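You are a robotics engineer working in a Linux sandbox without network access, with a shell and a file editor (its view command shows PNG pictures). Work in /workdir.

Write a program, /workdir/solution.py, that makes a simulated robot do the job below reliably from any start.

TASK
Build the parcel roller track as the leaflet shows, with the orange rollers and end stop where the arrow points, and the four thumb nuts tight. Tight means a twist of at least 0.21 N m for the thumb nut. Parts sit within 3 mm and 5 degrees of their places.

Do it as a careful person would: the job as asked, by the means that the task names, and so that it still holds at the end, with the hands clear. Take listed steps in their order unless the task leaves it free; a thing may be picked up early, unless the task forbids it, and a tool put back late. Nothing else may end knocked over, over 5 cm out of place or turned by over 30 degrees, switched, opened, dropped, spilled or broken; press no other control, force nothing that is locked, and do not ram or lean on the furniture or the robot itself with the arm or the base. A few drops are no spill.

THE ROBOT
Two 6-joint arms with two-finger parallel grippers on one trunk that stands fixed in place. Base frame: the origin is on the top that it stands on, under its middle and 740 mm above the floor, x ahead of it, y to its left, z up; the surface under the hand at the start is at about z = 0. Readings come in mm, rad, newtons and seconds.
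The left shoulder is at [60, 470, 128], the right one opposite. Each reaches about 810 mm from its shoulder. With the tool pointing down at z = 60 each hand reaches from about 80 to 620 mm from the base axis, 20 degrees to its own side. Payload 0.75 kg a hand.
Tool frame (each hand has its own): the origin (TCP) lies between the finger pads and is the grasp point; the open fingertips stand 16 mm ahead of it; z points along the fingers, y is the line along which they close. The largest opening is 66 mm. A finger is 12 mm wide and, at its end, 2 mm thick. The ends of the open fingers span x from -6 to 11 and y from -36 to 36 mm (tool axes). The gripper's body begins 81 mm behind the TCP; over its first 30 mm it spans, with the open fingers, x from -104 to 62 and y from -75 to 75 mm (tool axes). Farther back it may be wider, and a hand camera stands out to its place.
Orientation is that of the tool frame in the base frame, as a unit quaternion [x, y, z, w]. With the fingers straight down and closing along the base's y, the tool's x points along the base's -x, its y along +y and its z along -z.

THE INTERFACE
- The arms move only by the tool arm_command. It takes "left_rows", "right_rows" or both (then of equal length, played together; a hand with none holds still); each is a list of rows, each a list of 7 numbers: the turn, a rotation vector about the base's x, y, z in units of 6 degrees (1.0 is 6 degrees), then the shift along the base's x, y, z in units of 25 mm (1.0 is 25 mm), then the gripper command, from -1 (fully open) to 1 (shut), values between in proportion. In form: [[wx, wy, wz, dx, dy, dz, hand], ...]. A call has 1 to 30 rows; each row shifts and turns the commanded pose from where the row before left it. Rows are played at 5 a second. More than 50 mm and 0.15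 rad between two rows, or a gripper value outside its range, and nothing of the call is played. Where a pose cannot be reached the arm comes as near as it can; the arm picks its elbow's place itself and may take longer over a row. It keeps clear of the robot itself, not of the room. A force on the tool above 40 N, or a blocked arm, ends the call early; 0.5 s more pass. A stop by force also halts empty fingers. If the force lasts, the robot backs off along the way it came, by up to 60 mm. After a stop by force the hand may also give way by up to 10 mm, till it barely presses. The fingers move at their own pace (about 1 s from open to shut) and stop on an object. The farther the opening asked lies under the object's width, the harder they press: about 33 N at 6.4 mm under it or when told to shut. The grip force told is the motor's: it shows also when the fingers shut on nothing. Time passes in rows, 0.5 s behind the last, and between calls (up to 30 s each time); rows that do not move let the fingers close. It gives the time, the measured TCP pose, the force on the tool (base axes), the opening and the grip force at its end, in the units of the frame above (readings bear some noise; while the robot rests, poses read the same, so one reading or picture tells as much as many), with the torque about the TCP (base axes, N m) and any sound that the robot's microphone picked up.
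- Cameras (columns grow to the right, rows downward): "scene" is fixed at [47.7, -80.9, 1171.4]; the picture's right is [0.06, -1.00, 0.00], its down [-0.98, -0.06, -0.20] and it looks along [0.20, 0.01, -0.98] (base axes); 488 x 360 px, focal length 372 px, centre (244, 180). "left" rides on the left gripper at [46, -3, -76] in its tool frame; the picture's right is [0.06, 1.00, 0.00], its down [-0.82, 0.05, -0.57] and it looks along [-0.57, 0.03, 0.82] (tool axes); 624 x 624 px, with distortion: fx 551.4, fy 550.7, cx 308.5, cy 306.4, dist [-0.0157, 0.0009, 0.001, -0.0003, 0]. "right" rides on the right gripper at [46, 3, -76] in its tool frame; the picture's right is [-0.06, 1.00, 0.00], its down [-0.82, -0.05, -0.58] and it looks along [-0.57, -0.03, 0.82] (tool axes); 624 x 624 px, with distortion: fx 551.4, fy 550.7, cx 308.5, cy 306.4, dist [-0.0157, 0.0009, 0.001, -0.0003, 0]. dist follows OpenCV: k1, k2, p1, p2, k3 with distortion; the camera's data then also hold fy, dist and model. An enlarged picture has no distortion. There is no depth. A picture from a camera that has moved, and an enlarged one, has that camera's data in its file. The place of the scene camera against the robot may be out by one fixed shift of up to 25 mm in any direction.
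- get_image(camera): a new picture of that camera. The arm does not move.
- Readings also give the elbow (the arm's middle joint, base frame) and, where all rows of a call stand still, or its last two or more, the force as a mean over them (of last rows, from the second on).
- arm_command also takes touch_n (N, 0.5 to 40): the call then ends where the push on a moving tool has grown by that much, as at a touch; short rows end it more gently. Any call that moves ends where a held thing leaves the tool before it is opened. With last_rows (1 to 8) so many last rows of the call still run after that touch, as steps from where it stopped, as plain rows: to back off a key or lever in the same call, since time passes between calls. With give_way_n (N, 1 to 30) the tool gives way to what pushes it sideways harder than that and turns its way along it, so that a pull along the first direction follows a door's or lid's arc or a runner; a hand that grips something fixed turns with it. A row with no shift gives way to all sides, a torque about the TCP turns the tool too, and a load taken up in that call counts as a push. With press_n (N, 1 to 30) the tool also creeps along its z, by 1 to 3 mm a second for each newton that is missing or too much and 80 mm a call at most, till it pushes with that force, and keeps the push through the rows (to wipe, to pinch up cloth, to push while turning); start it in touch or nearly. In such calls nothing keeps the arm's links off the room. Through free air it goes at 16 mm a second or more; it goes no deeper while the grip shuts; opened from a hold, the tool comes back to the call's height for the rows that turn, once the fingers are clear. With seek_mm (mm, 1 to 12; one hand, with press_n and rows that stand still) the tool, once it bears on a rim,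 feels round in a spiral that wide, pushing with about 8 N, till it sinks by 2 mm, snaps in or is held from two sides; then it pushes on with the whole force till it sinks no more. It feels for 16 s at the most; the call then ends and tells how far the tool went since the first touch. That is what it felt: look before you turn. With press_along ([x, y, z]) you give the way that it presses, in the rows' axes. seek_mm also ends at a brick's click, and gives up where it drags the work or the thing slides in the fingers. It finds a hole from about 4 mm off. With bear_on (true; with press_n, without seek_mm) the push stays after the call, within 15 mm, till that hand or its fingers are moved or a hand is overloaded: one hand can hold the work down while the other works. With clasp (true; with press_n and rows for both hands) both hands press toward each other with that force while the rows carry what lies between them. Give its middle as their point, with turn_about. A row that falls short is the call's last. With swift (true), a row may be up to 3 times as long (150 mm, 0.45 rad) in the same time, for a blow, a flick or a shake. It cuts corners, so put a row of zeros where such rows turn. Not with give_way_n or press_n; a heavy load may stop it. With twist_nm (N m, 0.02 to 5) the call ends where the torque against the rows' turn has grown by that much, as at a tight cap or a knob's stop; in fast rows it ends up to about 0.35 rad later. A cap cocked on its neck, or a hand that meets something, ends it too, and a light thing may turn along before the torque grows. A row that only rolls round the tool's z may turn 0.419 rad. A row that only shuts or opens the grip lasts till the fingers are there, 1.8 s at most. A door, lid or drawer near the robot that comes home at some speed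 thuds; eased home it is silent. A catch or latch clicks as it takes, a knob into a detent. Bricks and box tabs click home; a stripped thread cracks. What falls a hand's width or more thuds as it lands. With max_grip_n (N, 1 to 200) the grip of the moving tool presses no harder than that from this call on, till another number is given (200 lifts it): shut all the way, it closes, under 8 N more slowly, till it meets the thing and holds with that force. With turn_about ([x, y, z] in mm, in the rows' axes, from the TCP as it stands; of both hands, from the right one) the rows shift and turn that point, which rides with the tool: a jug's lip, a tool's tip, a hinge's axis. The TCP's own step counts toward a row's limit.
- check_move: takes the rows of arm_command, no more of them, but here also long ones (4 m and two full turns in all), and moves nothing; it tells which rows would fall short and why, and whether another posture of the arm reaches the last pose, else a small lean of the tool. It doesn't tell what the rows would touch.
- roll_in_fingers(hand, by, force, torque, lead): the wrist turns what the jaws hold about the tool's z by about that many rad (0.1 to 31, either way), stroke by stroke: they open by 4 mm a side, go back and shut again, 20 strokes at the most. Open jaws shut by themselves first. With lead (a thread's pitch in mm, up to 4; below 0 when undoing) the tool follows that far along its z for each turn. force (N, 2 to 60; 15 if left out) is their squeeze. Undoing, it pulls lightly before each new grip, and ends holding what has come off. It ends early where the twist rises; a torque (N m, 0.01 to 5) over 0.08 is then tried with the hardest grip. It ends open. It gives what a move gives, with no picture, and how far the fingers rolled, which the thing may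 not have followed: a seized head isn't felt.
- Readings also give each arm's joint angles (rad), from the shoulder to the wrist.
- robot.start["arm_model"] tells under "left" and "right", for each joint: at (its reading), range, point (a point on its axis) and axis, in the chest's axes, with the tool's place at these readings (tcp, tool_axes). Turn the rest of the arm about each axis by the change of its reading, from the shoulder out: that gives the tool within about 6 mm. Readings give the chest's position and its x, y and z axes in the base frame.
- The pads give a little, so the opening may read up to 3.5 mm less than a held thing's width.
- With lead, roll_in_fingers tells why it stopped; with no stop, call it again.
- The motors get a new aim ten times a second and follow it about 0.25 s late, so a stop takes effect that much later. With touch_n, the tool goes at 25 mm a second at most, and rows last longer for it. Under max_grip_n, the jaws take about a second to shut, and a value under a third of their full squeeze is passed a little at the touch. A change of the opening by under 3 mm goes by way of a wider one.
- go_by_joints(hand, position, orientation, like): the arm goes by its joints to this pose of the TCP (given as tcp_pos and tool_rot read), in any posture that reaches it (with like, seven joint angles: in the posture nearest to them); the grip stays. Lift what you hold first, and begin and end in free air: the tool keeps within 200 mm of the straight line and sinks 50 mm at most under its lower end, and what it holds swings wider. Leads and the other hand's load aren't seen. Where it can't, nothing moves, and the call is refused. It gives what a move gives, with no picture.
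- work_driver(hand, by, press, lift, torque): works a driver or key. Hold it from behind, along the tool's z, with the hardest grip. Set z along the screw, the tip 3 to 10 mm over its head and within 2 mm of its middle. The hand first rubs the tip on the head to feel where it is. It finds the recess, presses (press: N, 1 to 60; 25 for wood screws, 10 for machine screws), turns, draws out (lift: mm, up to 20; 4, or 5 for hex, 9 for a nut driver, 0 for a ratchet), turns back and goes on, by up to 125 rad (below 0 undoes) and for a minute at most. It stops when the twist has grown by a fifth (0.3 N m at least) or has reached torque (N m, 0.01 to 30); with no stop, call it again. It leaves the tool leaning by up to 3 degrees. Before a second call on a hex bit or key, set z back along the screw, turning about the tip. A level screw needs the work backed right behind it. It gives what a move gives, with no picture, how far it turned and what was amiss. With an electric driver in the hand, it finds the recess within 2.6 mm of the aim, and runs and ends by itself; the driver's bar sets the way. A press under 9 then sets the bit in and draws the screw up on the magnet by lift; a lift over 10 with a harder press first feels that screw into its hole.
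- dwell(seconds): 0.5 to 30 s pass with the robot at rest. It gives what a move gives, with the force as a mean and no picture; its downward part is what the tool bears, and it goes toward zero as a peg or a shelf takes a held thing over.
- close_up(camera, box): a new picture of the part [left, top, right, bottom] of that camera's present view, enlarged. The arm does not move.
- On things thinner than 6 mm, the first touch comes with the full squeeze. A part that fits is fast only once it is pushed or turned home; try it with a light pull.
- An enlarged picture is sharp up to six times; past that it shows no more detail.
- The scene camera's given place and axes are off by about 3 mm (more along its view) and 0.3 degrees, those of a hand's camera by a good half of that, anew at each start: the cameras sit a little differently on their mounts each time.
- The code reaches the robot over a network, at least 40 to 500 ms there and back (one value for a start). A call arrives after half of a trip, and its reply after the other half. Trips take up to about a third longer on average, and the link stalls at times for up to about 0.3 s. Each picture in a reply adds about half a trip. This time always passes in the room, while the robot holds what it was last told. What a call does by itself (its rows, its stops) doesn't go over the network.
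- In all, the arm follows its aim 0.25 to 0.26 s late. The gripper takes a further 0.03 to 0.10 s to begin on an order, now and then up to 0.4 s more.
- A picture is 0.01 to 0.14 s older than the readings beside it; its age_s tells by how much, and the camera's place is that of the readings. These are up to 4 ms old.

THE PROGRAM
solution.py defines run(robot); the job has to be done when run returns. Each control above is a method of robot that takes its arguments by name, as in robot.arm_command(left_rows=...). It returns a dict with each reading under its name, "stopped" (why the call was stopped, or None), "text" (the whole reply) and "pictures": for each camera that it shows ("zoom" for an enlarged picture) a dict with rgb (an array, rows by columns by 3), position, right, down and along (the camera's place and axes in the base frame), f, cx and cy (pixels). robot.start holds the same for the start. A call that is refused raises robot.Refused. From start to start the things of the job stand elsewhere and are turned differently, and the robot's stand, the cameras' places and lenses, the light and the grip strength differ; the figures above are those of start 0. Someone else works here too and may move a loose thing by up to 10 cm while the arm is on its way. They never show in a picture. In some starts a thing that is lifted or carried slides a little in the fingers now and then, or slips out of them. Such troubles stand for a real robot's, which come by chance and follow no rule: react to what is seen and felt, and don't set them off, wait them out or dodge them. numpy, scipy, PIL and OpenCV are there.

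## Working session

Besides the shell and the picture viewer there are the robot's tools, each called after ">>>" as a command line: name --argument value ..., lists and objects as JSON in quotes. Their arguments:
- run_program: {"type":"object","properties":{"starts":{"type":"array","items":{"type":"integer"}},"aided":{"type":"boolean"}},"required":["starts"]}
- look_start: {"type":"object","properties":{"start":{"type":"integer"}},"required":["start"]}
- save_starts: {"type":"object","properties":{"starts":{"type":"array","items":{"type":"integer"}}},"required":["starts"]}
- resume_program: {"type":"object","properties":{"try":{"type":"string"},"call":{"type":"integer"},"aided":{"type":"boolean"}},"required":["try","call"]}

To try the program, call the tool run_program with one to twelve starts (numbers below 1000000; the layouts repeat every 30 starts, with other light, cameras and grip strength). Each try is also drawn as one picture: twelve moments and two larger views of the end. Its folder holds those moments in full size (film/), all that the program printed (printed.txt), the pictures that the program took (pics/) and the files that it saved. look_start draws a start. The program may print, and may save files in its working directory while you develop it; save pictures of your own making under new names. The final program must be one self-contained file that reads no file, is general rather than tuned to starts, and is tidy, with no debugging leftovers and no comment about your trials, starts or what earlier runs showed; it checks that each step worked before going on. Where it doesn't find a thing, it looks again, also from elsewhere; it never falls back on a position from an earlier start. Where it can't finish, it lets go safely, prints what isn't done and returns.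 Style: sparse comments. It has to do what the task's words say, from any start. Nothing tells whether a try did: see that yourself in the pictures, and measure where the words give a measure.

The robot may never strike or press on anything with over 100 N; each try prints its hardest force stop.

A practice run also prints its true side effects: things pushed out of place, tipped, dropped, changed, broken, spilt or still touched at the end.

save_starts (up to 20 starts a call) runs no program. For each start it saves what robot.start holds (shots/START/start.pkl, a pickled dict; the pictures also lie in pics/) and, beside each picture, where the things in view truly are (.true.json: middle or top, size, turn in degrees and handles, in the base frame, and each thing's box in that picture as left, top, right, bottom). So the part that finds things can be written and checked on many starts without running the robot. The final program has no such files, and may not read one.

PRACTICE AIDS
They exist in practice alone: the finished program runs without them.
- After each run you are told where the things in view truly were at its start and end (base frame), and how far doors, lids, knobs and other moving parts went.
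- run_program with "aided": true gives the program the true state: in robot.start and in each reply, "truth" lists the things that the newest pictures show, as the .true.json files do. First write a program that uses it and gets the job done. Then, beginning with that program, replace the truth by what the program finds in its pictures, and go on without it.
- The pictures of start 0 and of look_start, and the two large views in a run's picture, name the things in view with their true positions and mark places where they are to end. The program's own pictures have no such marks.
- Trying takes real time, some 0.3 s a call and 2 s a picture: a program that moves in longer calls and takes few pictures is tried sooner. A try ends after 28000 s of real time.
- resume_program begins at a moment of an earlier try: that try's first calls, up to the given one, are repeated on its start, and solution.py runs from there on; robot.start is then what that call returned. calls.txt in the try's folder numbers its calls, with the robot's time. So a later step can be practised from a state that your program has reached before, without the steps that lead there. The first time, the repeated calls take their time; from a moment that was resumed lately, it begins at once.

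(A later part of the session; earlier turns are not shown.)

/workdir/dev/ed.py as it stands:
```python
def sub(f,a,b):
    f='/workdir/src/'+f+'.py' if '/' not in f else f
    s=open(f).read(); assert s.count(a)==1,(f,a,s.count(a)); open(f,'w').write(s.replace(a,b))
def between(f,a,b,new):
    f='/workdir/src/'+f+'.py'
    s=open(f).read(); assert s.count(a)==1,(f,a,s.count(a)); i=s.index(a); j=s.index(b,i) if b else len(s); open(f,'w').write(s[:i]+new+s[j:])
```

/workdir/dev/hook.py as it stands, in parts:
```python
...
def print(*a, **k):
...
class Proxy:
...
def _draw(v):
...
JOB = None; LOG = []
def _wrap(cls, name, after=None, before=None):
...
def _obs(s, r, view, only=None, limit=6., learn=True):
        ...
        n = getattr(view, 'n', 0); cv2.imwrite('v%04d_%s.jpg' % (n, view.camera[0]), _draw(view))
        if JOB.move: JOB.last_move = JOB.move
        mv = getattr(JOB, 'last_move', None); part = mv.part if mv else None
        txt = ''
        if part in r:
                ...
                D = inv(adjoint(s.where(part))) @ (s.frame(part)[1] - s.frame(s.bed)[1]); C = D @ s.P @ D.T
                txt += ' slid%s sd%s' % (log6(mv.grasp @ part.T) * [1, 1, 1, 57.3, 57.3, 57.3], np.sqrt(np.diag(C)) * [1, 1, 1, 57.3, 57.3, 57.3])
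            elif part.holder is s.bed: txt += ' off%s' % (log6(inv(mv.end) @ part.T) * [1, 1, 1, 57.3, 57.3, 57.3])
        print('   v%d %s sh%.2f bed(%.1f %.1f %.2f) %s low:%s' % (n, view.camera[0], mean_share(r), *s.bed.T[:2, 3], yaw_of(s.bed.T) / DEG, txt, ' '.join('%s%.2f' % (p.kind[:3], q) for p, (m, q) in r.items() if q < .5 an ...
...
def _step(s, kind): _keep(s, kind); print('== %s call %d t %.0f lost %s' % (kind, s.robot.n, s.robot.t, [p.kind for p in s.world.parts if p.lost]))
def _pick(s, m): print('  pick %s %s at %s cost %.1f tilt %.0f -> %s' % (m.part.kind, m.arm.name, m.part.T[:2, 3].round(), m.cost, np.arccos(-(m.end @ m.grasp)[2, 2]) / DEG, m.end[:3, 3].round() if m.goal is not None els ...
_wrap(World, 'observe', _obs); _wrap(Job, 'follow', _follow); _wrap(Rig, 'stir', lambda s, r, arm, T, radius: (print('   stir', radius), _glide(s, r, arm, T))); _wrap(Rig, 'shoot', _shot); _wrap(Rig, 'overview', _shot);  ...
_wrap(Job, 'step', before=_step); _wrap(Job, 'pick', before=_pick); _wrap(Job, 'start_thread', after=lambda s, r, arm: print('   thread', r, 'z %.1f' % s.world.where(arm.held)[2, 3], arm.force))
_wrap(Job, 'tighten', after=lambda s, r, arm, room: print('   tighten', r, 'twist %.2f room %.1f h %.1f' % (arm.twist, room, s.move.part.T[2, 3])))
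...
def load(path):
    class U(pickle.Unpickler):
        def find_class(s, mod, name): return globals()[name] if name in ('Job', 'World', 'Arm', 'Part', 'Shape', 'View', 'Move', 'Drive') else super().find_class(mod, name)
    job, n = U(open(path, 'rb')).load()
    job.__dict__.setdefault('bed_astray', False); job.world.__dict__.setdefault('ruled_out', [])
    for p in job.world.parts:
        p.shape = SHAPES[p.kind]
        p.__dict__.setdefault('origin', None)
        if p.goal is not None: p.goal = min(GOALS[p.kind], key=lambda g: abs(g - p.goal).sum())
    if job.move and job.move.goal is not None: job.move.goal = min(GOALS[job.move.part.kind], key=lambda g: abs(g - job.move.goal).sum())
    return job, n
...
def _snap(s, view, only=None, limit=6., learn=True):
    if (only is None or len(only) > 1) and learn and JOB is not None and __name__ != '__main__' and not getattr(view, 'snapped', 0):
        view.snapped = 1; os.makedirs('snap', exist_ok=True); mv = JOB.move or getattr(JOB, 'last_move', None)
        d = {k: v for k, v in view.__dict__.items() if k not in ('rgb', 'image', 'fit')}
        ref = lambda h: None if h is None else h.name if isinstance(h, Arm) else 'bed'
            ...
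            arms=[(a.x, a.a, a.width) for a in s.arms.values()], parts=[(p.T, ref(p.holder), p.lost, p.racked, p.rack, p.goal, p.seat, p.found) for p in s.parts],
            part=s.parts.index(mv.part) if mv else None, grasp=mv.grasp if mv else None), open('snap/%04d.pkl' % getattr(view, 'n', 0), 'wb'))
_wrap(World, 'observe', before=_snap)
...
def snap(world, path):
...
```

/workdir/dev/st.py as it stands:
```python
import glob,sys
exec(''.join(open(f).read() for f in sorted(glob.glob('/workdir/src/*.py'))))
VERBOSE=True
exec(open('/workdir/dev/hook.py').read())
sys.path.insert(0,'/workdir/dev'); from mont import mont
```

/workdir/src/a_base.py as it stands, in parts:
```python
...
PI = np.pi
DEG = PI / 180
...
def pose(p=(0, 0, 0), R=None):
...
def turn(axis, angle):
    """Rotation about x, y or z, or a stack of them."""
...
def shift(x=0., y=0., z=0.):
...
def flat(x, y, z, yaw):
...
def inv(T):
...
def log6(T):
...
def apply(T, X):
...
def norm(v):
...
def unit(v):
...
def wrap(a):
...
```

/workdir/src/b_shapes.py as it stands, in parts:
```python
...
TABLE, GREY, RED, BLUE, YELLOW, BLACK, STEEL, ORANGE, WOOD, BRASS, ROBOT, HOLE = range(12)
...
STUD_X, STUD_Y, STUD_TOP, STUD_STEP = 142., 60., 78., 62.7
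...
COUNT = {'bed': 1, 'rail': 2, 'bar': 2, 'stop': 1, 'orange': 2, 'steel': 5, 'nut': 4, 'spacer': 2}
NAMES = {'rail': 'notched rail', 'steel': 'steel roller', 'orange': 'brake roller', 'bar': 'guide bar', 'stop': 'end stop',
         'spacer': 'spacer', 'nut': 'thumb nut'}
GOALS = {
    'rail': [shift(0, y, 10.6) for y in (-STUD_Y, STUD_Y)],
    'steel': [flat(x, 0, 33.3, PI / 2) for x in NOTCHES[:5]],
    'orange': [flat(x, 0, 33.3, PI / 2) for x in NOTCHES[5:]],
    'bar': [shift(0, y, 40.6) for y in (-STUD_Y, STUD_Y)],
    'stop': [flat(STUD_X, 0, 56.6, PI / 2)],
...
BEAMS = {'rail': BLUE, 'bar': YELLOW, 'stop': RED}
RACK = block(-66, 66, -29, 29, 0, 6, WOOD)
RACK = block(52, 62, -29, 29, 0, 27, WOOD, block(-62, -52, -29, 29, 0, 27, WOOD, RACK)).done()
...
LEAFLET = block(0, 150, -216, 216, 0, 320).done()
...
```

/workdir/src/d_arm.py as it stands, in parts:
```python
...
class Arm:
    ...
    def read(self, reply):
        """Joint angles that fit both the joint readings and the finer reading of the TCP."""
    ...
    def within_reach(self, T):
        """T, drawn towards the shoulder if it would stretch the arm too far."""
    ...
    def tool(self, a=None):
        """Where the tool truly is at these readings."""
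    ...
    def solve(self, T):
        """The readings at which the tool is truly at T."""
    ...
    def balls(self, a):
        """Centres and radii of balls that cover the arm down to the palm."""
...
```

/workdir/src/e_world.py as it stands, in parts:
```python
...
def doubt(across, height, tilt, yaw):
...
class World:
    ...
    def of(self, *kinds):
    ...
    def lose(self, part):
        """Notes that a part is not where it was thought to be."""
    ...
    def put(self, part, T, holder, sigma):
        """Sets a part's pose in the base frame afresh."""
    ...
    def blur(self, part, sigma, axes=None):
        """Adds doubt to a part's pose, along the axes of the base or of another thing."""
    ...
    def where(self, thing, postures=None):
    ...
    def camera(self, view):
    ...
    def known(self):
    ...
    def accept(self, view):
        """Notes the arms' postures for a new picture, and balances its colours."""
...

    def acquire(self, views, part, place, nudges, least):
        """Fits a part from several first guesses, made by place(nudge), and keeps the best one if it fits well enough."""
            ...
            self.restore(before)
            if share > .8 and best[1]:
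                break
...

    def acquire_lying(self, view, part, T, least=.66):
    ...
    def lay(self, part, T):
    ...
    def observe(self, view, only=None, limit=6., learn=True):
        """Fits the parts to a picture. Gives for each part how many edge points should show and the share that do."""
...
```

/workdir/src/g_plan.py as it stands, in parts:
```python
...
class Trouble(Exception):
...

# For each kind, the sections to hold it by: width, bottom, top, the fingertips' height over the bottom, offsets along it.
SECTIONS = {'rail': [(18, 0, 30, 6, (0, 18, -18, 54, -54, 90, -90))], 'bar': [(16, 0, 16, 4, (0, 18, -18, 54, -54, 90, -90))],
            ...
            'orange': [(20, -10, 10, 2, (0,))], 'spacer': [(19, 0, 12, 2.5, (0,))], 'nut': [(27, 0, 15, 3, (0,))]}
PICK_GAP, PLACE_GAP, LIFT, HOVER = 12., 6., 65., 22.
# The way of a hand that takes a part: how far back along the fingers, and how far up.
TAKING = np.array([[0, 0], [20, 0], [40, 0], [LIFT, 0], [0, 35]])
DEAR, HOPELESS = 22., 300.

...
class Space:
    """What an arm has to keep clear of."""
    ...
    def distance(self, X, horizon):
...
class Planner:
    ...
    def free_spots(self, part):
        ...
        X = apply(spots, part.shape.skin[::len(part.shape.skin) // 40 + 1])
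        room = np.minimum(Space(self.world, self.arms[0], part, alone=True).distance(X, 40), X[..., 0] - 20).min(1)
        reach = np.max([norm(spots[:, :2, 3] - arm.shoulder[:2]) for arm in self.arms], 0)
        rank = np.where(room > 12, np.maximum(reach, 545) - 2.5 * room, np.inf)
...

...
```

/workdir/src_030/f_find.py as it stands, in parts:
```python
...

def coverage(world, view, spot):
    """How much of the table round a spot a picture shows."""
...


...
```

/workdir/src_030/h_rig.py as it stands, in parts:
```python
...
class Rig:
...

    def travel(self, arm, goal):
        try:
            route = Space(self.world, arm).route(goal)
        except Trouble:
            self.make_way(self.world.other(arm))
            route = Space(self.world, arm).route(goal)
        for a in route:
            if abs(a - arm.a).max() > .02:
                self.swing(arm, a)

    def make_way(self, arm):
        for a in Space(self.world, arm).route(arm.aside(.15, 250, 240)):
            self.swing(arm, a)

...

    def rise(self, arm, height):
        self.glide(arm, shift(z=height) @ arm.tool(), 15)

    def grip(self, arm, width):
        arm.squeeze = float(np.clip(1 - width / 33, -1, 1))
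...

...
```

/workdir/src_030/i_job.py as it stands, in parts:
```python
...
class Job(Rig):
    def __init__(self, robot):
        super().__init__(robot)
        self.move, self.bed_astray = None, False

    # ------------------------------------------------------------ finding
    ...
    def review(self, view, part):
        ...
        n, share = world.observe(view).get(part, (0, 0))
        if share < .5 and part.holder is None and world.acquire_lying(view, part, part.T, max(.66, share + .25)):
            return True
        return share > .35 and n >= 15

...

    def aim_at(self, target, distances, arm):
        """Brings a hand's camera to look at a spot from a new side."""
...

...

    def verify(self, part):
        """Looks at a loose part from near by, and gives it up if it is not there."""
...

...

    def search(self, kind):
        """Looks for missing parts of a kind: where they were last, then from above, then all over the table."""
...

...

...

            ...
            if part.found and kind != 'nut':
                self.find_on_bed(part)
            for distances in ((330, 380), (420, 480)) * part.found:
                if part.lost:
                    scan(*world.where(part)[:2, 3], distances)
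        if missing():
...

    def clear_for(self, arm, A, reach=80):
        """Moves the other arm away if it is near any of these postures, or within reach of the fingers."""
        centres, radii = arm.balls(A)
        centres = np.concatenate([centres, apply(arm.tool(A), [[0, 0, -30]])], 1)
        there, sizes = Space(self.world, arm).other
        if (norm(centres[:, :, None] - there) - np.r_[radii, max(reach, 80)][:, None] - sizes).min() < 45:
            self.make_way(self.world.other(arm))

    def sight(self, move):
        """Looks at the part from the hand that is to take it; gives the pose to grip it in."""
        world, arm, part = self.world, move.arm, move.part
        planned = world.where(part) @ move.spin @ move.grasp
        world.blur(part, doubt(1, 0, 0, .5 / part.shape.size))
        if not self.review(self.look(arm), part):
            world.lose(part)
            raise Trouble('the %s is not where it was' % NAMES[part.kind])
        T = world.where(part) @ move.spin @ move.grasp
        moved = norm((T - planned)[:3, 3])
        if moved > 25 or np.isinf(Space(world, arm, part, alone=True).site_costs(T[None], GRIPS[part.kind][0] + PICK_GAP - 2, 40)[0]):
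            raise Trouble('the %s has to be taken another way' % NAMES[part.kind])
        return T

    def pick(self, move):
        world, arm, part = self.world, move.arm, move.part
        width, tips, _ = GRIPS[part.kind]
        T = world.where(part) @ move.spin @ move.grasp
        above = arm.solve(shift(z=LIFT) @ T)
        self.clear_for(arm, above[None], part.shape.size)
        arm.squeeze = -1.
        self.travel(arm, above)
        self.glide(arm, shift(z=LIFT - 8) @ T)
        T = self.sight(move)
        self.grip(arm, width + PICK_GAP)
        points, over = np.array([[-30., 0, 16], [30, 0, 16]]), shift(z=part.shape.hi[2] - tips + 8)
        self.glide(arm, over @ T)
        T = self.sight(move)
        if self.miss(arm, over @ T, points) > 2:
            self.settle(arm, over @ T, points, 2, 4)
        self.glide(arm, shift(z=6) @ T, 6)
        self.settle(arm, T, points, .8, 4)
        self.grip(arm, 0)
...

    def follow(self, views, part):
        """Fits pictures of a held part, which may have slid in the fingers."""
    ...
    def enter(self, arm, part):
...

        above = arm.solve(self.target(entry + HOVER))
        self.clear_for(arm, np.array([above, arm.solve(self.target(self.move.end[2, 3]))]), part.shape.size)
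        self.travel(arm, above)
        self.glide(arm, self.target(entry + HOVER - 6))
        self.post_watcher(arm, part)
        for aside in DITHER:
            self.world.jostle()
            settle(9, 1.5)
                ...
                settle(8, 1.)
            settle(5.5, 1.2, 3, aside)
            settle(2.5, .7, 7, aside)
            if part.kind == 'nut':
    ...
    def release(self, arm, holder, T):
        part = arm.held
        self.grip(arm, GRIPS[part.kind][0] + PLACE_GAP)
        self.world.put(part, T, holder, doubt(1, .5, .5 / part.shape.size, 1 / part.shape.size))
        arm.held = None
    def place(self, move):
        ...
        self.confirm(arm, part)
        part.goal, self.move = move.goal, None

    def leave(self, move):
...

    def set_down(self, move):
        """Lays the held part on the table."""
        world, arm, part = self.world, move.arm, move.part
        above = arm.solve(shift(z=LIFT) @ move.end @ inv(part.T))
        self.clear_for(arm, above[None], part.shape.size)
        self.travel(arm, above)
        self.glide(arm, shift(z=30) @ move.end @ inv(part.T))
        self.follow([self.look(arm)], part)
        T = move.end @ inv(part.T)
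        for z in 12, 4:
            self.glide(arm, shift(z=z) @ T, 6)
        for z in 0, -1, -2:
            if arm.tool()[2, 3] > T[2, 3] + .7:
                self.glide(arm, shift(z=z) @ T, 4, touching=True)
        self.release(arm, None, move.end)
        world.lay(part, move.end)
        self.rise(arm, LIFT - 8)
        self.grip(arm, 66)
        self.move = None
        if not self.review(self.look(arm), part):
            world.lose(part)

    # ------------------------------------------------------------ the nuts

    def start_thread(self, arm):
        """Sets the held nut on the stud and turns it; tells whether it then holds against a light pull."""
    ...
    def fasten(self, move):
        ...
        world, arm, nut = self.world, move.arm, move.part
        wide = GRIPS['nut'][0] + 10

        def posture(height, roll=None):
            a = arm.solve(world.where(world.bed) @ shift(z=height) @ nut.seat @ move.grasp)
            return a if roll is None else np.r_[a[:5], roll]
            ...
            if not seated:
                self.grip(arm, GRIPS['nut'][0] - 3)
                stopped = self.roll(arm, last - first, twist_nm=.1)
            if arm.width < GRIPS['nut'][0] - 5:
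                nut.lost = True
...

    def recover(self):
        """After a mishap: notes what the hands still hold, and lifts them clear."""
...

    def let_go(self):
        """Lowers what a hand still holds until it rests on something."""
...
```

```bash
cd /workdir; cat > /tmp/e2.py <<'EOF'
exec(open('/workdir/dev/ed.py').read())
sub('g_plan', "DEAR, HOPELESS = 22., 300.", "DEAR, HOPELESS = 14., 300.")
sub('g_plan', """        room = np.minimum(Space(self.world, self.arms[0], part, alone=True).distance(X, 40), X[..., 0] - 20).min(1)
""", """        room = Space(self.world, self.arms[0], part, alone=True).distance(X, 40)
        room = np.min([room, X[..., 0] - 20, norm(X[..., :2]) / 2.5 - 28], (0, 2))
""")
# rig
between('h_rig', "    def travel(self", "    def make_way(", '''    def travel(self, arm, goal):
        try:
            route = Space(self.world, arm).route(goal)
        except Trouble:
            if self.world.other(arm).held:
                raise
            self.make_way(self.world.other(arm))
            route = Space(self.world, arm).route(goal)
        for a in route:
            if abs(a - arm.a).max() > .02:
                self.swing(arm, a)

''')
between('h_rig', "    def rise(self", "    def grip(", '''    def rise(self, arm, height, back=0., speed=15., touching=False):
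        """Takes the tool up, and back along the fingers, as well as the joints allow."""
        now = arm.tool()
        T = arm.within_reach(shift(z=height) @ now @ shift(z=-back))
        path = arm.a + wrap(arm.solve(between(now, T, pace(rows_needed([now, T], speed)))) - arm.a)
        self.play(arm, np.clip(path, np.minimum(arm.limits[0] - .04, arm.a), np.maximum(arm.limits[1] + .04, arm.a)), touching)

''')
# world
sub('e_world', "    def acquire(self, views, part, place, nudges, least):", "    def acquire(self, views, part, place, nudges, least, enough=.8):")
sub('e_world', "            if share > .8 and best[1]:", "            if share > enough and best[1]:")
# find
sub('f_find', "def coverage(world, view, spot):", '''class Silhouettes:
    """Tells for points in space how many pictures show a beam's colour there, less how many show something bright."""

    def __init__(self, world, views, part):
        self.views, self.half, material = [], part.shape.hi[0], BEAMS[part.kind]
        self.axis = np.array([0, 0, SECTIONS[part.kind][-1][2] / 2])
        bodies = [(p.shape, world.where(p)) for p in world.known() if p is not part] + [(LEAFLET, T) for T in world.leaflets]
        for view in views:
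            Tc, seen = world.camera(view)[0], traits(view.image)
            colour, other = likeness(seen, material, (.07, .07, .06)), np.zeros(view.image.shape[:2], np.uint8)
            u = np.argwhere(colour > .3)[:, ::-1]
            other[u[:, 1], u[:, 0]] = np.isin(cast(Tc[:3, 3], view.rays(u) @ Tc[:3, :3].T, bodies)[1], (material, BRASS, ROBOT))
            votes = colour - 1 + np.maximum(colour, likeness(seen, ROBOT))
            self.views.append((view, inv(Tc), votes * (1 - cv2.dilate(other, np.ones((5, 5))))))

    def votes(self, X):
        total = 0
        for view, M, votes in self.views:
            Xc = apply(M, X)
            u = view.pixels(Xc)
            i = np.clip(u.round(), 0, view.size - 1).astype(int)
            total = total + votes[i[..., 1], i[..., 0]] * (view.within(u) & (Xc[..., 2] > 20))
        return total

    def slide(self, middle, along, step=2.):
        """The shift of a beam along its own line that gets most votes, and their mean."""
        n = int(self.half / step)
        x = step * np.arange(-2 * n, 2 * n + 1)
        score = np.convolve(self.votes(middle + np.outer(x, along)), np.ones(2 * n + 1), 'valid') / (2 * n + 1)
        k = np.argmax(score - .25 * abs(x[n:-n]) / (2 * self.half))
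        return x[n + k], score[k]

    def line(self, near):
        """A pose, right but for its roll, of the beam somewhere round a spot; None if nothing like it shows."""
        spans = np.clip(near[:2, None] + [-350, 350], *np.array(AREA).T[..., None] + [[[-60], [0]], [[0], [0]]])
        X = np.stack(np.meshgrid(*[np.arange(*s, 5.) for s in spans], np.arange(4., 125, 5)), -1).reshape(-1, 3)
        votes = self.votes(X) - X[:, 2] / 500
        X = X[votes > max(.5, .7 * votes.max())]
        pairs = X[np.random.default_rng(0).integers(len(X), size=(400, 2))] if len(X) > 20 else ()
        lines = [(*self.slide((a + b) / 2, unit(b - a), 6), (a + b) / 2, unit(b - a)) for a, b in pairs if norm((b - a)[:2]) > 40]
        if not lines:
            return None
        x, score, middle, along = max(lines, key=lambda line: line[1] - line[2][2] / 500)
        for _ in range(3):
            t = (X - middle) @ along
            own = X[(abs(t - x) < self.half) & (norm(X - middle - np.outer(t, along)) < 24)]
            middle, along = own.mean(0), np.linalg.eigh(np.cov(own.T))[1][:, 2]
            x, score = self.slide(middle, along)
        T = flat(*middle + x * along, np.arctan2(along[1], along[0])) @ turn('y', -np.arcsin(along[2]))
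        return T if score > .25 else None


def fit_beam(world, views, part, T, axis):
    """Fits a beam that lies along the x axis of T, any side up."""
    def place(D):
        world.put(part, T @ D @ pose(-axis), None, np.zeros(6))
        world.blur(part, np.array([5, 3, 5, .2, 6 / part.shape.size, 3 / part.shape.size]), world.bed)

    rolls = turn('x', PI / 4 * np.array([0, 2, 1, -1, -2, 4, 3, -3][:4 if part.kind == 'bar' else 8]))
    return world.acquire(views, part, place, rolls, .55, 1)


def coverage(world, view, spot):''')
sub('f_find', "3 / part.shape.size]), world.bed)", "3 / part.shape.size]), part)")

# job
sub('i_job', "        self.move, self.bed_astray = None, False\n", "        self.move, self.site, self.failures, self.bed_astray = None, None, 0, False\n")
sub('i_job', """        if share < .5 and part.holder is None and world.acquire_lying(view, part, part.T, max(.66, share + .25)):
            return True
""", """        if share < .5 and part.holder is None and not part.fallen:
            if world.acquire_lying(view, part, part.T, max(.66, share + .25)):
                return True
""")
between('i_job', "    def aim_at(self", "    def verify(", '''    def aim_at(self, target, distances, arm, earlier=()):
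        """Brings a hand's camera to look at a spot from a new side: steeply down, or unlike the earlier views."""
        self.grip(arm, 66)
        A = Space(self.world, arm, alone=True).viewpoints(target, distances, 30)
        A = A[abs(A - arm.a).max(1) > .3]
        if len(A):
            avoid = np.array([view.given[:3, 2] for view in earlier] or [[0, 0, 1]])
            goal = A[np.argmin(4 * (self.eye(arm, A)[:, :3, 2] @ avoid.T).max(1) + .4 * abs(A - arm.a).max(1))]
            self.clear_for(arm, goal[None])
            self.travel(arm, goal)

    def look_at(self, target, distances, earlier=()):
        arm = min(self.arms, key=lambda a: norm(a.shoulder[:2] - target[:2]))
        self.aim_at(target, distances, arm, earlier)
        return self.look(arm)

''')
sub('i_job', "    def search(self, kind):", '''    def locate(self, part):
        """Looks for a fallen beam from several sides, since it may lie any way up, and on other things."""
        world = self.world
        self.park()
        views, last = [self.overview()], world.where(part)[:3, 3] * [1, 1, 0]
        for count in range(8):
            world.observe(views[-1])
            silhouettes = Silhouettes(world, views[-4:], part)
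            T = silhouettes.line(last)
            if count > 2 and T is not None and fit_beam(world, views[-3:], part, T, silhouettes.axis):
                return
            views.append(self.look_at(last if T is None else T[:3, 3] * [1, 1, count > 0], (330, 400), views[-3:]))

    def search(self, kind):''')
sub('i_job', """                self.find_on_bed(part)
            for distances""", """                self.find_on_bed(part)
            if part.lost and part.fallen:
                self.locate(part)
            for distances""")
between('i_job', "    def clear_for(self", "    def follow(", '''    def clear_for(self, arm, A, reach=80):
        """Moves the other arm away if it is near any of these postures, or within reach of the fingers."""
        centres, radii = arm.balls(A)
        centres = np.concatenate([centres, apply(arm.tool(A), [[0, 0, -30]])], 1)
        there, sizes = Space(self.world, arm).other
        gap = (norm(centres[:, :, None] - there) - np.r_[radii, max(reach, 80)][:, None] - sizes).min()
        if gap < 45 and not self.world.other(arm).held:
            self.make_way(self.world.other(arm))

    def grip_pose(self, move):
        return self.world.where(move.part) @ move.spin @ move.grasp.T

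    def sight(self, move):
        """Looks at the part from the hand that is to take it; gives the pose to grip it in."""
        world, arm, part = self.world, move.arm, move.part
        planned, view = self.grip_pose(move), self.look(arm)
        if part.holder in self.arms:
            self.follow([view], part)
            return self.grip_pose(move)
        world.blur(part, doubt(1, 0, 0, .5 / part.shape.size))
        if not self.review(view, part):
            world.lose(part)
            raise Trouble('the %s is not where it was' % NAMES[part.kind])
        if part.shape.size > 100:
            silhouettes, T = Silhouettes(world, [view, world.accept(self.shoot('scene'))], part), world.where(part)
            slide, _ = silhouettes.slide(apply(T, silhouettes.axis), T[:3, 0])
            if abs(slide) > 6:
                part.T = part.T @ shift(slide)
                world.blur(part, np.array([4, 1, 0, 0, 0, .005]), part)
        T = self.grip_pose(move)
        cost = Space(world, arm, part, alone=True).site_costs(T[None], move.grasp.width + PICK_GAP - 2, TAKING[:3])
        if norm((T - planned)[:3, 3]) > 25 or np.isinf(cost[0]):
            raise Trouble('the %s has to be taken another way' % NAMES[part.kind])
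        return T

    def take(self, move):
        """Closes the fingers on a part that lies somewhere, or is in the other hand."""
        world, arm, part, grasp = self.world, move.arm, move.part, move.grasp
        T = self.site = self.grip_pose(move)
        start = arm.solve(T @ shift(z=-LIFT))
        self.clear_for(arm, start[None], part.shape.size)
        arm.squeeze = -1.
        self.travel(arm, start)
        self.glide(arm, T @ shift(z=8 - LIFT))
        T = self.sight(move)
        self.grip(arm, grasp.width + PICK_GAP)
        points, over = np.array([[-30., 0, 16], [30, 0, 16]]), shift(z=-grasp.depth)
        self.glide(arm, T @ over)
        T = self.sight(move)
        if self.miss(arm, T @ over, points) > 2:
            self.settle(arm, T @ over, points, 2, 4)
        self.glide(arm, T @ shift(z=-6), 6)
        self.settle(arm, T, points, .8, 4)
        self.grip(arm, 0)
        if not grasp.width - 4.5 < arm.width < grasp.width + 2:
            part.lost = part.holder not in self.arms
            raise Trouble('the fingers missed the %s' % NAMES[part.kind])
        world.put(part, world.where(part) @ move.spin, arm, doubt(1, 1, .006, .006))
        arm.held, world.other(arm).held = part, None
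        self.move, self.site, self.failures = move, None, 0

    def pick(self, move):
        arm, part = move.arm, move.part
        may_stick = part.fallen or part.holder is self.world.bed
        self.take(move)
        if may_stick:
            self.withdraw(arm)
        else:
            self.rise(arm, LIFT)
        if not arm.held:
            raise Trouble('the %s sticks' % NAMES[part.kind])
        self.follow([self.look(arm)], part)

    def hand_over(self, move):
        giver, part = move.arm, move.part
        self.site = move.end @ move.grasp.T
        meeting = giver.solve(self.site)
        self.clear_for(giver, meeting[None], part.shape.size)
        self.travel(giver, meeting)
        self.follow([self.look(giver)], part)
        self.take(move.after._replace(part=part))
        self.grip(giver, move.grasp.width + PICK_GAP)
        self.rise(giver, 0, LIFT)
        self.grip(giver, 66)
        self.follow([self.look(giver), self.look(move.after.arm)], part)
        self.make_way(giver)

    def withdraw(self, arm):
        """Lifts a hand straight up, clear of the studs. It lets go of a part that sticks."""
        for _ in range(12):
            T = arm.tool()
            if T[2, 3] > 120:
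                break
            self.rise(arm, 14, speed=7, touching=True)
            if arm.held and arm.tool()[2, 3] < T[2, 3] + 6:
                self.glide(arm, T, 7, touching=True)
                self.abandon(arm)

    def abandon(self, arm):
        """Opens the fingers; where the part then lies has to be found out."""
        part = arm.held
        self.release(arm, None, self.world.where(part))
        self.world.lay(part, part.T * [[1], [1], [0], [1]])
        part.lost, part.fallen = True, part.kind in BEAMS

''')
sub('i_job', """        above = arm.solve(self.target(entry + HOVER))
        self.clear_for(arm, np.array([above, arm.solve(self.target(self.move.end[2, 3]))]), part.shape.size)
""", """        self.site = self.target(self.move.end[2, 3])
        above = arm.solve(self.target(entry + HOVER))
        self.clear_for(arm, np.array([above, arm.solve(self.site)]), part.shape.size)
""")
sub('i_job', "        for aside in DITHER:\n", "        for aside in DITHER[:4 if part.kind == 'nut' else None]:\n")
sub('i_job', """            settle(5.5, 1.2, 3, aside)
""", """            if part.kind == 'nut' and -part.T[2, 2] < np.cos(7 * DEG):
                raise Trouble('the nut is askew in the fingers')
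            settle(5.5, 1.2, 3, aside)
""")
sub('i_job', "        self.grip(arm, GRIPS[part.kind][0] + PLACE_GAP)\n", "        self.grip(arm, self.move.grasp.width + PLACE_GAP)\n")
sub('i_job', "        part.goal, self.move = move.goal, None\n", "        part.goal, self.move, self.site = move.goal, None, None\n")
between('i_job', "    def set_down(self", "    # ------------------------------------------------------------ the nuts", '''    def set_down(self, move):
        """Lays the held part on the table."""
        world, arm, part = self.world, move.arm, move.part
        T = self.site = move.end @ move.grasp.T
        above = arm.solve(arm.within_reach(shift(z=LIFT) @ T))
        self.clear_for(arm, above[None], part.shape.size)
        self.travel(arm, above)
        self.glide(arm, shift(z=33) @ T)
        self.follow([self.look(arm)], part)
        slid = apply(T @ part.T, part.shape.middle) - apply(move.end, part.shape.middle)
        T = shift(-slid[0], -slid[1], max(-slid[2], -1)) @ T
        for z in 12, 4:
            self.glide(arm, shift(z=z) @ T, 6, touching=True)
        for z in 0, -1, -2:
            if arm.tool()[2, 3] > T[2, 3] + .7:
                self.glide(arm, shift(z=z) @ T, 4, touching=True)
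        self.release(arm, None, move.end)
        world.lay(part, move.end)
        self.move = self.site = None
        self.rise(arm, 0, LIFT - 8)
        self.grip(arm, 66)
        if part.fallen or not self.review(self.look(arm), part):
            world.lose(part)

''')
sub('i_job', "        wide = GRIPS['nut'][0] + 10\n", "        wide = move.grasp.width + 10\n")
sub('i_job', "nut.seat @ move.grasp)", "nut.seat @ move.grasp.T)")
sub('i_job', "self.grip(arm, GRIPS['nut'][0] - 3)", "self.grip(arm, move.grasp.width - 3)")
sub('i_job', "if arm.width < GRIPS['nut'][0] - 5:", "if arm.width < move.grasp.width - 5:")
between('i_job', "    def recover(self", "    def let_go(", '''    def free_hands(self):
        """After a mishap: notes what the hands still hold, and lifts them clear."""
        move = self.move
        for arm in self.arms:
            part = arm.held
            if part and arm.width < move.grasp.width - 6:
                self.site = None
                if part.kind == 'nut' and move.goal is not None and norm((arm.tool() - self.target(STUD_TOP))[:3, 3]) < 5:
                    self.leave(move)
                else:
                    self.abandon(arm)
            if not arm.held and arm.squeeze > -.9:
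                self.grip(arm, min(arm.width + 10, 66) if arm.width > 5 else 20)
                self.rise(arm, 0, 35, 7, touching=True)
            self.withdraw(arm)
            if not arm.held:
                self.grip(arm, 66)

    def recover(self):
        """Chooses how to go on: with the same move, with a fresh grasp, or by looking for the part."""
        self.free_hands()
        if self.site is not None:
            self.world.shunned.append(self.site)
        move, self.site = self.move, None
        if move and move.arm.held:
            self.failures += not self.bed_astray
            if self.failures > (move.goal is not None and move.part.kind != 'nut'):
                self.move = Planner(self.world, move.part.kind).instead(move, self.open_goals(move.part.kind)) or move
        elif move and not (move.part.kind == 'nut' and move.part.holder is self.world.bed and not move.part.lost):
            self.move = None

    def step(self, kind):
        if self.bed_astray:
            self.relocate()
        if self.move is None:
            self.search(kind)
            goals = self.open_goals(kind)
            if not goals:
                return
            try:
                move = Planner(self.world, kind).next_move(goals)
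            except Trouble:
                for part in self.world.of(kind):
                    if part.goal is None:
                        self.verify(part)
                raise
            self.pick(move)
        while self.move.after:
            self.hand_over(self.move)
        if self.move.goal is None:
            self.set_down(self.move)
        else:
            self.place(self.move)

    def open_goals(self, kind):
        return [g for g in GOALS[kind] if not any(p.goal is g for p in self.world.of(kind))]

    def build(self):
        for kind in GOALS:
            steps, upset = 0, False
            while self.open_goals(kind):
                steps += 1
                if steps > 10 + 4 * COUNT[kind]:
                    raise Trouble('the %ss do not get into place' % NAMES[kind])
                try:
                    if upset:
                        self.recover()
                    upset = False
                    self.step(kind)
                except Trouble as trouble:
                    upset = True
                    print('Trying again:', trouble)

    def put_back(self):
        self.free_hands()
        if self.move and self.move.arm.held:
            self.move = Planner(self.world, self.move.part.kind).instead(self.move, []) or self.move
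            if self.move.goal is None and not self.move.after:
                self.set_down(self.move)

''')
EOF
python3 /tmp/e2.py
# SECTIONS is needed by the finder, so it belongs to the kit
python3 - <<'EOF'
exec(open('/workdir/dev/ed.py').read())
s=open('/workdir/src/g_plan.py').read()
i=s.index("# For each kind, the sections"); j=s.index("PICK_GAP, PLACE_GAP")
block=s[i:j]; open('/workdir/src/g_plan.py','w').write(s[:i]+s[j:])
sub('b_shapes',"RACK = block(-66",block+"RACK = block(-66")
h='/workdir/dev/hook.py'
sub(h,"log6(mv.grasp @ part.T)","log6(mv.grasp.T @ part.T)")
sub(h,"elif part.holder is s.bed: txt","elif part.holder is s.bed and mv.goal is not None: txt")
sub(h,"        if JOB.move: JOB.last_move = JOB.move\n","")
sub(h,"""def _pick(s, m): print('  pick %s %s at %s cost %.1f tilt %.0f -> %s' % (m.part.kind, m.arm.name, m.part.T[:2, 3].round(), m.cost, np.arccos(-(m.end @ m.grasp)[2, 2]) / DEG, m.end[:3, 3].round() if m.goal is not None else ('relay', m.end[:2, 3])))""",
"""def _tell(m):
    t = '%s x%d face%.0f tilt%.0f' % (m.arm.name, m.grasp.T[0, 3], np.arctan2(m.grasp.T[1, 2], -m.grasp.T[2, 2]) / DEG, np.arccos(-(m.end @ m.grasp.T)[2, 2]) / DEG)
    return t + (' goal %s' % m.end[:3, 3].round() if m.goal is not None else ' handover(%d) > ' % m.end[0, 3] + _tell(m.after) if m.after else ' relay(%d,%d)' % tuple(m.end[:2, 3]))
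def _pick(s, m): s.last_move = m; print('  pick %s at %s cost %.1f: %s' % (m.part.kind, s.world.where(m.part)[:3, 3].round(), m.cost, _tell(m)))
_wrap(Planner, 'instead', after=lambda s, r, *a: print('  instead', r and _tell(r)))
_wrap(Silhouettes, 'slide', after=lambda s, r, m, a, step=2.: step == 2 and print('   slide %.0f %.2f' % r))
_wrap(Silhouettes, 'line', after=lambda s, r, near: print('   line', None if r is None else (r[:3, 3].round(), r[:3, 0].round(2))))
_wrap(Job, 'take', after=lambda s, r, m: print('   width %.2f' % m.arm.width))""")
sub(h,"_wrap(Job, 'pick', before=_pick)","_wrap(Job, 'take', before=_pick)")
sub(h,"'Move', 'Drive')","'Move', 'Drive', 'Grasp')")
sub(h,"""    job.__dict__.setdefault('bed_astray', False); job.world.__dict__.setdefault('ruled_out', [])
""","""    job.world.__dict__.setdefault('shunned', []); job.__dict__.setdefault('site', None); job.__dict__.setdefault('failures', 0)
""")
sub(h,"        p.__dict__.setdefault('origin', None)\n","        p.__dict__.setdefault('fallen', False)\n")
sub(h,"job.move.goal = min(GOALS[job.move.part.kind], key=lambda g: abs(g - job.move.goal).sum())","job.move = job.move._replace(goal=min(GOALS[job.move.part.kind], key=lambda g: abs(g - job.move.goal).sum()))")
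sub(h,"        def find_class(s, mod, name): return globals()","        def find_class(s, mod, name): return type('Old', (), {}) if name == 'Move' and '/030_' in path else globals()")
sub(h,"    job, n = U(open(path, 'rb')).load()\n","    job, n = U(open(path, 'rb')).load()\n    if '/030_' in path: job.move = job.last_move = None\n")
sub(h,"grasp=mv.grasp if mv else None","grasp=mv.grasp.T if mv else None")
sub(h,"mv = JOB.move or getattr(JOB, 'last_move', None)\n        d =","mv = getattr(JOB, 'last_move', None)\n        d =")
sub(h,"_wrap(Rig, 'glide', _glide);","_wrap(Rig, 'glide', _glide); _wrap(Rig, 'rise', lambda s, r, arm, *a, **k: print('      rise%d z%.1f f%s' % (s.robot.n, arm.tool()[2, 3], arm.force.round(0))));")
EOF
grep -n "GRIPS\|origin\|next_move\|turn_back" src/*.py; python3 dev/names.py | grep -v "unused local"; ls runs/030_start18/snap | tr '\n' ' '; echo; grep -nE "^   v(1[0-9][0-9]) |acquire|Try" runs/030_start18/log.txt | head -40 | cut -c1-120;  ls runs/030_start10/snap | awk '$1>"0430"' | tr '\n' ' '
```

```text
src/a_base.py:65:    """Maps a small motion in the frame T to the same motion about the base's origin."""
src/f_find.py:88:            origin = np.floor(p.min(0) - reach)
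src/f_find.py:89:            size = (p.max(0) + reach - origin).astype(int) + 1
src/f_find.py:90:            M = np.c_[R[::-1, ::-1], (R @ origin)[::-1]]
src/f_find.py:91:            i, j = (p - origin).round().astype(int).T
src/g_plan.py:249:    def next_move(self, goals):
src/i_job.py:568:                move = Planner(self.world, kind).next_move(goals)
unused globals {'finger_shape', 'run', 'TABLE'}
stored, never read {'fit'}
longest line 145
0012.pkl 0015.pkl 0017.pkl 0019.pkl 0021.pkl 0023.pkl 0025.pkl 0027.pkl 0031.pkl 0033.pkl 0035.pkl 0037.pkl 0039.pkl 0041.pkl 0043.pkl 0047.pkl 0050.pkl 0055.pkl 0063.pkl 0064.pkl 0069.pkl 0070.pkl 0073.pkl 0074.pkl 0086.pkl 0091.pkl 0094.pkl 0099.pkl 0107.pkl 0110.pkl 0113.pkl 0116.pkl 0128.pkl 0131.pkl 0134.pkl 0137.pkl 0140.pkl 0143.pkl 0146.pkl 0149.pkl 0152.pkl 0155.pkl 0158.pkl 0161.pkl 0164.pkl 0167.pkl 0170.pkl 0173.pkl 0176.pkl 0179.pkl 0182.pkl 0185.pkl 0188.pkl 0191.pkl 0203.pkl 0207.pkl 0210.pkl 0213.pkl 0216.pkl 0219.pkl 0222.pkl 0225.pkl 0228.pkl 0231.pkl 0234.pkl 0237.pkl 0240.pkl 0243.pkl 0246.pkl 0249.pkl 0252.pkl 0255.pkl 0258.pkl 0261.pkl 0264.pkl 0267.pkl 0270.pkl 0273.pkl 0286.pkl 0290.pkl 0293.pkl 0296.pkl 0299.pkl 0302.pkl 0305.pkl 0308.pkl 0311.pkl 0314.pkl 0317.pkl 0320.pkl 0323.pkl 0326.pkl 0329.pkl 0332.pkl 0335.pkl 0338.pkl 0341.pkl 0344.pkl 0347.pkl 0350.pkl 0353.pkl 0356.pkl 0369.pkl 0373.pkl 0376.pkl 0379.pkl 0382.pkl 0385.pkl 0388.pkl 0391.pkl 0394.pkl 0397.pkl 0400.pkl 0403.pkl 0406.pkl 0409.pkl 0412.pkl 0415.pkl 0418.pkl 0421.pkl 0424.pkl 0427.pkl 0430.pkl 0433.pkl 0436.pkl 0439.pkl 0452.pkl 0456.pkl 0459.pkl 0462.pkl 0465.pkl 0468.pkl 0471.pkl 0474.pkl 0477.pkl 0480.pkl 0483.pkl 0486.pkl 0489.pkl 0492.pkl 0495.pkl 0498.pkl 0501.pkl 0504.pkl 0507.pkl 0510.pkl 0513.pkl 0516.pkl 0519.pkl 0522.pkl 0535.pkl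 0539.pkl 0542.pkl 0545.pkl 0548.pkl 0551.pkl 0554.pkl 0557.pkl 0560.pkl 0563.pkl 0566.pkl 0569.pkl 0572.pkl 0575.pkl 0578.pkl 0581.pkl 0584.pkl 0587.pkl 0590.pkl 0593.pkl 0596.pkl 0599.pkl 0602.pkl 0605.pkl 0618.pkl 0622.pkl 0625.pkl 0628.pkl 0631.pkl 0634.pkl 0637.pkl 0640.pkl 0643.pkl 0646.pkl 0649.pkl 0652.pkl 0655.pkl 0658.pkl 0661.pkl 0664.pkl 0667.pkl 0670.pkl 0673.pkl 0676.pkl 0679.pkl 0682.pkl 0685.pkl 0688.pkl 0701.pkl 0705.pkl 0708.pkl 0711.pkl 0714.pkl 0717.pkl 0720.pkl 0723.pkl 0726.pkl 0729.pkl 0732.pkl 0735.pkl 0738.pkl 0741.pkl 0744.pkl 0747.pkl 0750.pkl 0753.pkl 0756.pkl 0759.pkl 0762.pkl 0765.pkl 0768.pkl 0771.pkl 0784.pkl 0788.pkl 0791.pkl 0794.pkl 0797.pkl 0800.pkl 0803.pkl 0806.pkl 0809.pkl 0812.pkl 0815.pkl 0818.pkl 0821.pkl 0824.pkl 0827.pkl 0830.pkl 0833.pkl 0836.pkl 0839.pkl 0842.pkl 0845.pkl 0848.pkl 0851.pkl 0854.pkl 0867.pkl 0871.pkl 0874.pkl 0877.pkl 0880.pkl 0883.pkl 0886.pkl 0889.pkl 0892.pkl 0895.pkl 0898.pkl 0901.pkl 0904.pkl 0907.pkl 0910.pkl 0913.pkl 0916.pkl 0919.pkl 0922.pkl 0925.pkl 0928.pkl 0931.pkl 0934.pkl 0937.pkl 0940.pkl 
1:   acquire bed True [256.  56.   0.]
2:   acquire rail False [0. 0. 0.]
3:   acquire rail False [0. 0. 0.]
4:   acquire bar True [276. 303.  -0.]
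5:   acquire bar True [ 368. -257.   -0.]
6:   acquire stop True [479.   2.  -0.]
7:   acquire orange False [0. 0. 0.]
8:   acquire orange False [0. 0. 0.]
9:   acquire steel True [243. 416.  24.]
10:   acquire steel True [356. 414.  24.]
11:   acquire steel True [ 245. -365.   24.]
12:   acquire steel True [412. 415.  24.]
13:   acquire steel False [0. 0. 0.]
14:   acquire nut True [437. 184.  -0.]
15:   acquire nut True [388. 164.   0.]
16:   acquire nut True [416.  48.  -0.]
17:   acquire nut True [ 509. -316.   -0.]
18:   acquire spacer False [0. 0. 0.]
19:   acquire spacer True [ 467. -103.   -0.]
20:   acquire spacer False [0. 0. 0.]
21:   acquire spacer False [0. 0. 0.]
22:   acquire spacer True [ 397. -161.   -0.]
95:Trying again: the notched rail is not to be seen in the fingers
100:   v107 l sh0.47 bed(271.1 46.8 -91.65)  low:bar0.15
101:   acquire rail False [384. 237.   0.]
102:   acquire rail False [384. 237.   0.]
103:   acquire rail False [384. 237.   0.]
104:   v110 l sh0.65 bed(271.0 46.9 -91.65)  low:bar0.15
105:   acquire rail False [384. 237.   0.]
106:   v113 l sh0.40 bed(271.0 46.8 -91.65) rail 353:0.00 low:rai0.00 bar0.18
107:   acquire rail False [378. 233.  -0.]
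108:   v116 l sh0.26 bed(271.0 46.8 -91.65) rail 342:0.00 low:rai0.00 bar0.21
109:   acquire rail False [378. 233.  -0.]
110:   v128 s sh0.71 bed(270.9 46.8 -91.65)  low:bar0.17 ora0.36 ora0.00 ste0.33
111:   acquire rail False [378. 233.  -0.]
112:   acquire rail False [378. 233.  -0.]
113:   v131 r sh0.12 bed(270.9 46.8 -91.65)  low:bar0.24 ora0.07 ste0.13
114:   v134 r sh0.58 bed(270.9 46.8 -91.66)  low:ora0.00 ste0.31
115:   v137 l sh0.25 bed(270.8 46.7 -91.65)  low:bar0.20 ora0.23 ste0.41
116:   v140 l sh0.57 bed(270.8 46.7 -91.66)  low:bar0.28 ste0.27
0436.pkl 0439.pkl 0442.pkl 0445.pkl 0448.pkl 0451.pkl 0454.pkl 0457.pkl 0460.pkl 0463.pkl 0466.pkl 0469.pkl 0472.pkl 0475.pkl 0478.pkl 0481.pkl 0484.pkl 0487.pkl 0490.pkl 0493.pkl 0496.pkl 0499.pkl 0502.pkl 0505.pkl 
```

```bash
cd /workdir; cat > dev/t33.py <<'EOF'
exec(open('/workdir/dev/st.py').read())
def test(run,kind,ns,base,tag):
    J,n=load(glob.glob('/workdir/runs/%s/state_*_end.pkl'%run)[0]); W=J.world
    views=[snap(W,'/workdir/runs/%s/snap/%04d.pkl'%(run,k))[0] for k in ns]
    snap(W,'/workdir/runs/%s/snap/%04d.pkl'%(run,base))
    part=[p for p in W.of(kind) if p.lost][0]; last=W.where(part)[:3,3]; print('last',last)
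    for k in range(1,len(views)+1):
        t=time.time(); S=Silhouettes(W,views[:k],part); T=S.line(last); print(k,'%.1fs'%(time.time()-t))
    t=time.time()
    r0=W.rate
    def rate(v,p):
        r=r0(v,p); Tp=W.where(p); print('   hyp share %.2f n %d'%r,Tp[:3,3].round(1),'z',Tp[:3,2].round(2)); return r
    W.rate=rate
    print(fit_beam(W,views[-3:],part,T,S.axis),'%.1fs'%(time.time()-t),W.where(part).round(2))
    ims=[]
    for v in views:
        W.observe(v,[part],learn=False); im=_draw(v); ims.append(cv2.resize(im,(520,int(520*im.shape[0]/im.shape[1])),interpolation=cv2.INTER_AREA))
    cv2.imwrite('/workdir/view/%s.png'%tag,np.hstack([np.pad(i,((0,520-len(i)),(0,0),(0,0))) for i in ims]))
    part.fallen=True; part.found=True
    t=time.time(); m=Planner(W,kind).next_move([g for g in GOALS[kind] if not any(p.goal is not None and abs(p.goal-g).max()<1e-6 for p in W.of(kind))]); print('%.1f'%m.cost,_tell(m),'%.1fs'%(time.time()-t))
if __name__=='__main__':
    test('030_start18','rail',[128,107,110,113],107,'a')
    test('030_start10','bar',[436,439,442],436,'b')
EOF
python3 dev/t33.py; python3 -c "
import cv2,numpy as np
a=cv2.imread('/workdir/view/a.png');b=cv2.imread('/workdir/view/b.png');b=np.pad(b,((0,0),(0,a.shape[1]-b.shape[1]),(0,0)));cv2.imwrite('/workdir/view/a.png',np.vstack([a,b]))"
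```

```text
last [383.62 237.42   0.  ]
   slide 114 0.93
   slide 74 0.97
   slide 20 0.98
   line (array([380., 234.,  16.]), array([-1.  ,  0.01, -0.03]))
1 0.5s
   slide -14 1.93
   slide -6 1.91
   slide -4 1.90
   line (array([379., 233.,  21.]), array([-1.  , -0.01,  0.02]))
2 0.6s
   slide -46 2.94
   slide -16 2.92
   slide -6 2.87
   line (array([379., 233.,  21.]), array([-1.  , -0.01,  0.02]))
3 0.8s
   slide -24 3.96
   slide -10 3.90
   slide -2 3.83
   line (array([379., 233.,  20.]), array([-1.  , -0.01,  0.01]))
4 1.1s
   hyp share 0.00 n 999 [378.6 233.1   5.1] z [0.01 0.   1.  ]
   hyp share 0.01 n 725 [378.8 218.1  20.1] z [-0.01  1.    0.  ]
   hyp share 0.00 n 928 [378.7 222.5   9.5] z [0.   0.71 0.71]
   hyp share 0.02 n 996 [378.5 243.7   9.5] z [ 0.01 -0.71  0.71]
   hyp share 0.64 n 626 [380.  248.2  11.6] z [ 0.   -1.   -0.09]
   hyp share 0.00 n 722 [378.8 233.1  35.1] z [-0.01 -0.   -1.  ]
   hyp share 0.02 n 780 [378.9 222.5  30.7] z [-0.01  0.71 -0.71]
   hyp share 0.01 n 774 [378.7 243.7  30.7] z [-0.   -0.71 -0.71]
True 2.5s [[ -1.     0.     0.   379.99]
 [ -0.     0.09  -1.   248.23]
 [ -0.    -1.    -0.09  11.61]
 [  0.     0.     0.     1.  ]]
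36.1 left x56 face-90 tilt45 handover(250) > right x-2 face0 tilt20 goal [ 0. 60. 11.] 12.3s
last [423.49 256.57   0.  ]
   slide -8 0.94
   slide 0 0.86
   slide 0 0.83
   line (array([418., 363.,  60.]), array([-0.82,  0.1 ,  0.57]))
1 0.3s
   slide -38 1.72
   slide -40 1.71
   slide -40 1.70
   line (array([442., 361.,  19.]), array([-0.99,  0.16,  0.  ]))
2 0.5s
   slide -16 2.32
   slide -16 2.31
   slide -14 2.30
   line (array([442., 362.,  19.]), array([-0.98,  0.17,  0.01]))
3 0.7s
   hyp share 0.68 n 510 [442.5 361.9   6.4] z [ 0. -0.  1.]
   hyp share 0.91 n 502 [441.2 354.   14.5] z [0.16 0.99 0.  ]
   hyp share 0.35 n 556 [441.7 357.9  11.5] z [0.09 0.51 0.86]
   hyp share 0.44 n 544 [444.1 367.8  12.8] z [-0.14 -0.86  0.49]
True 0.8s [[ -0.99   0.     0.16 441.17]
 [  0.16  -0.     0.99 354.02]
 [  0.     1.     0.    14.51]
 [  0.     0.     0.     1.  ]]
35.5 left x92 face90 tilt45 handover(320) > right x1 face0 tilt0 goal [ 0. 60. 41.] 12.4s
```

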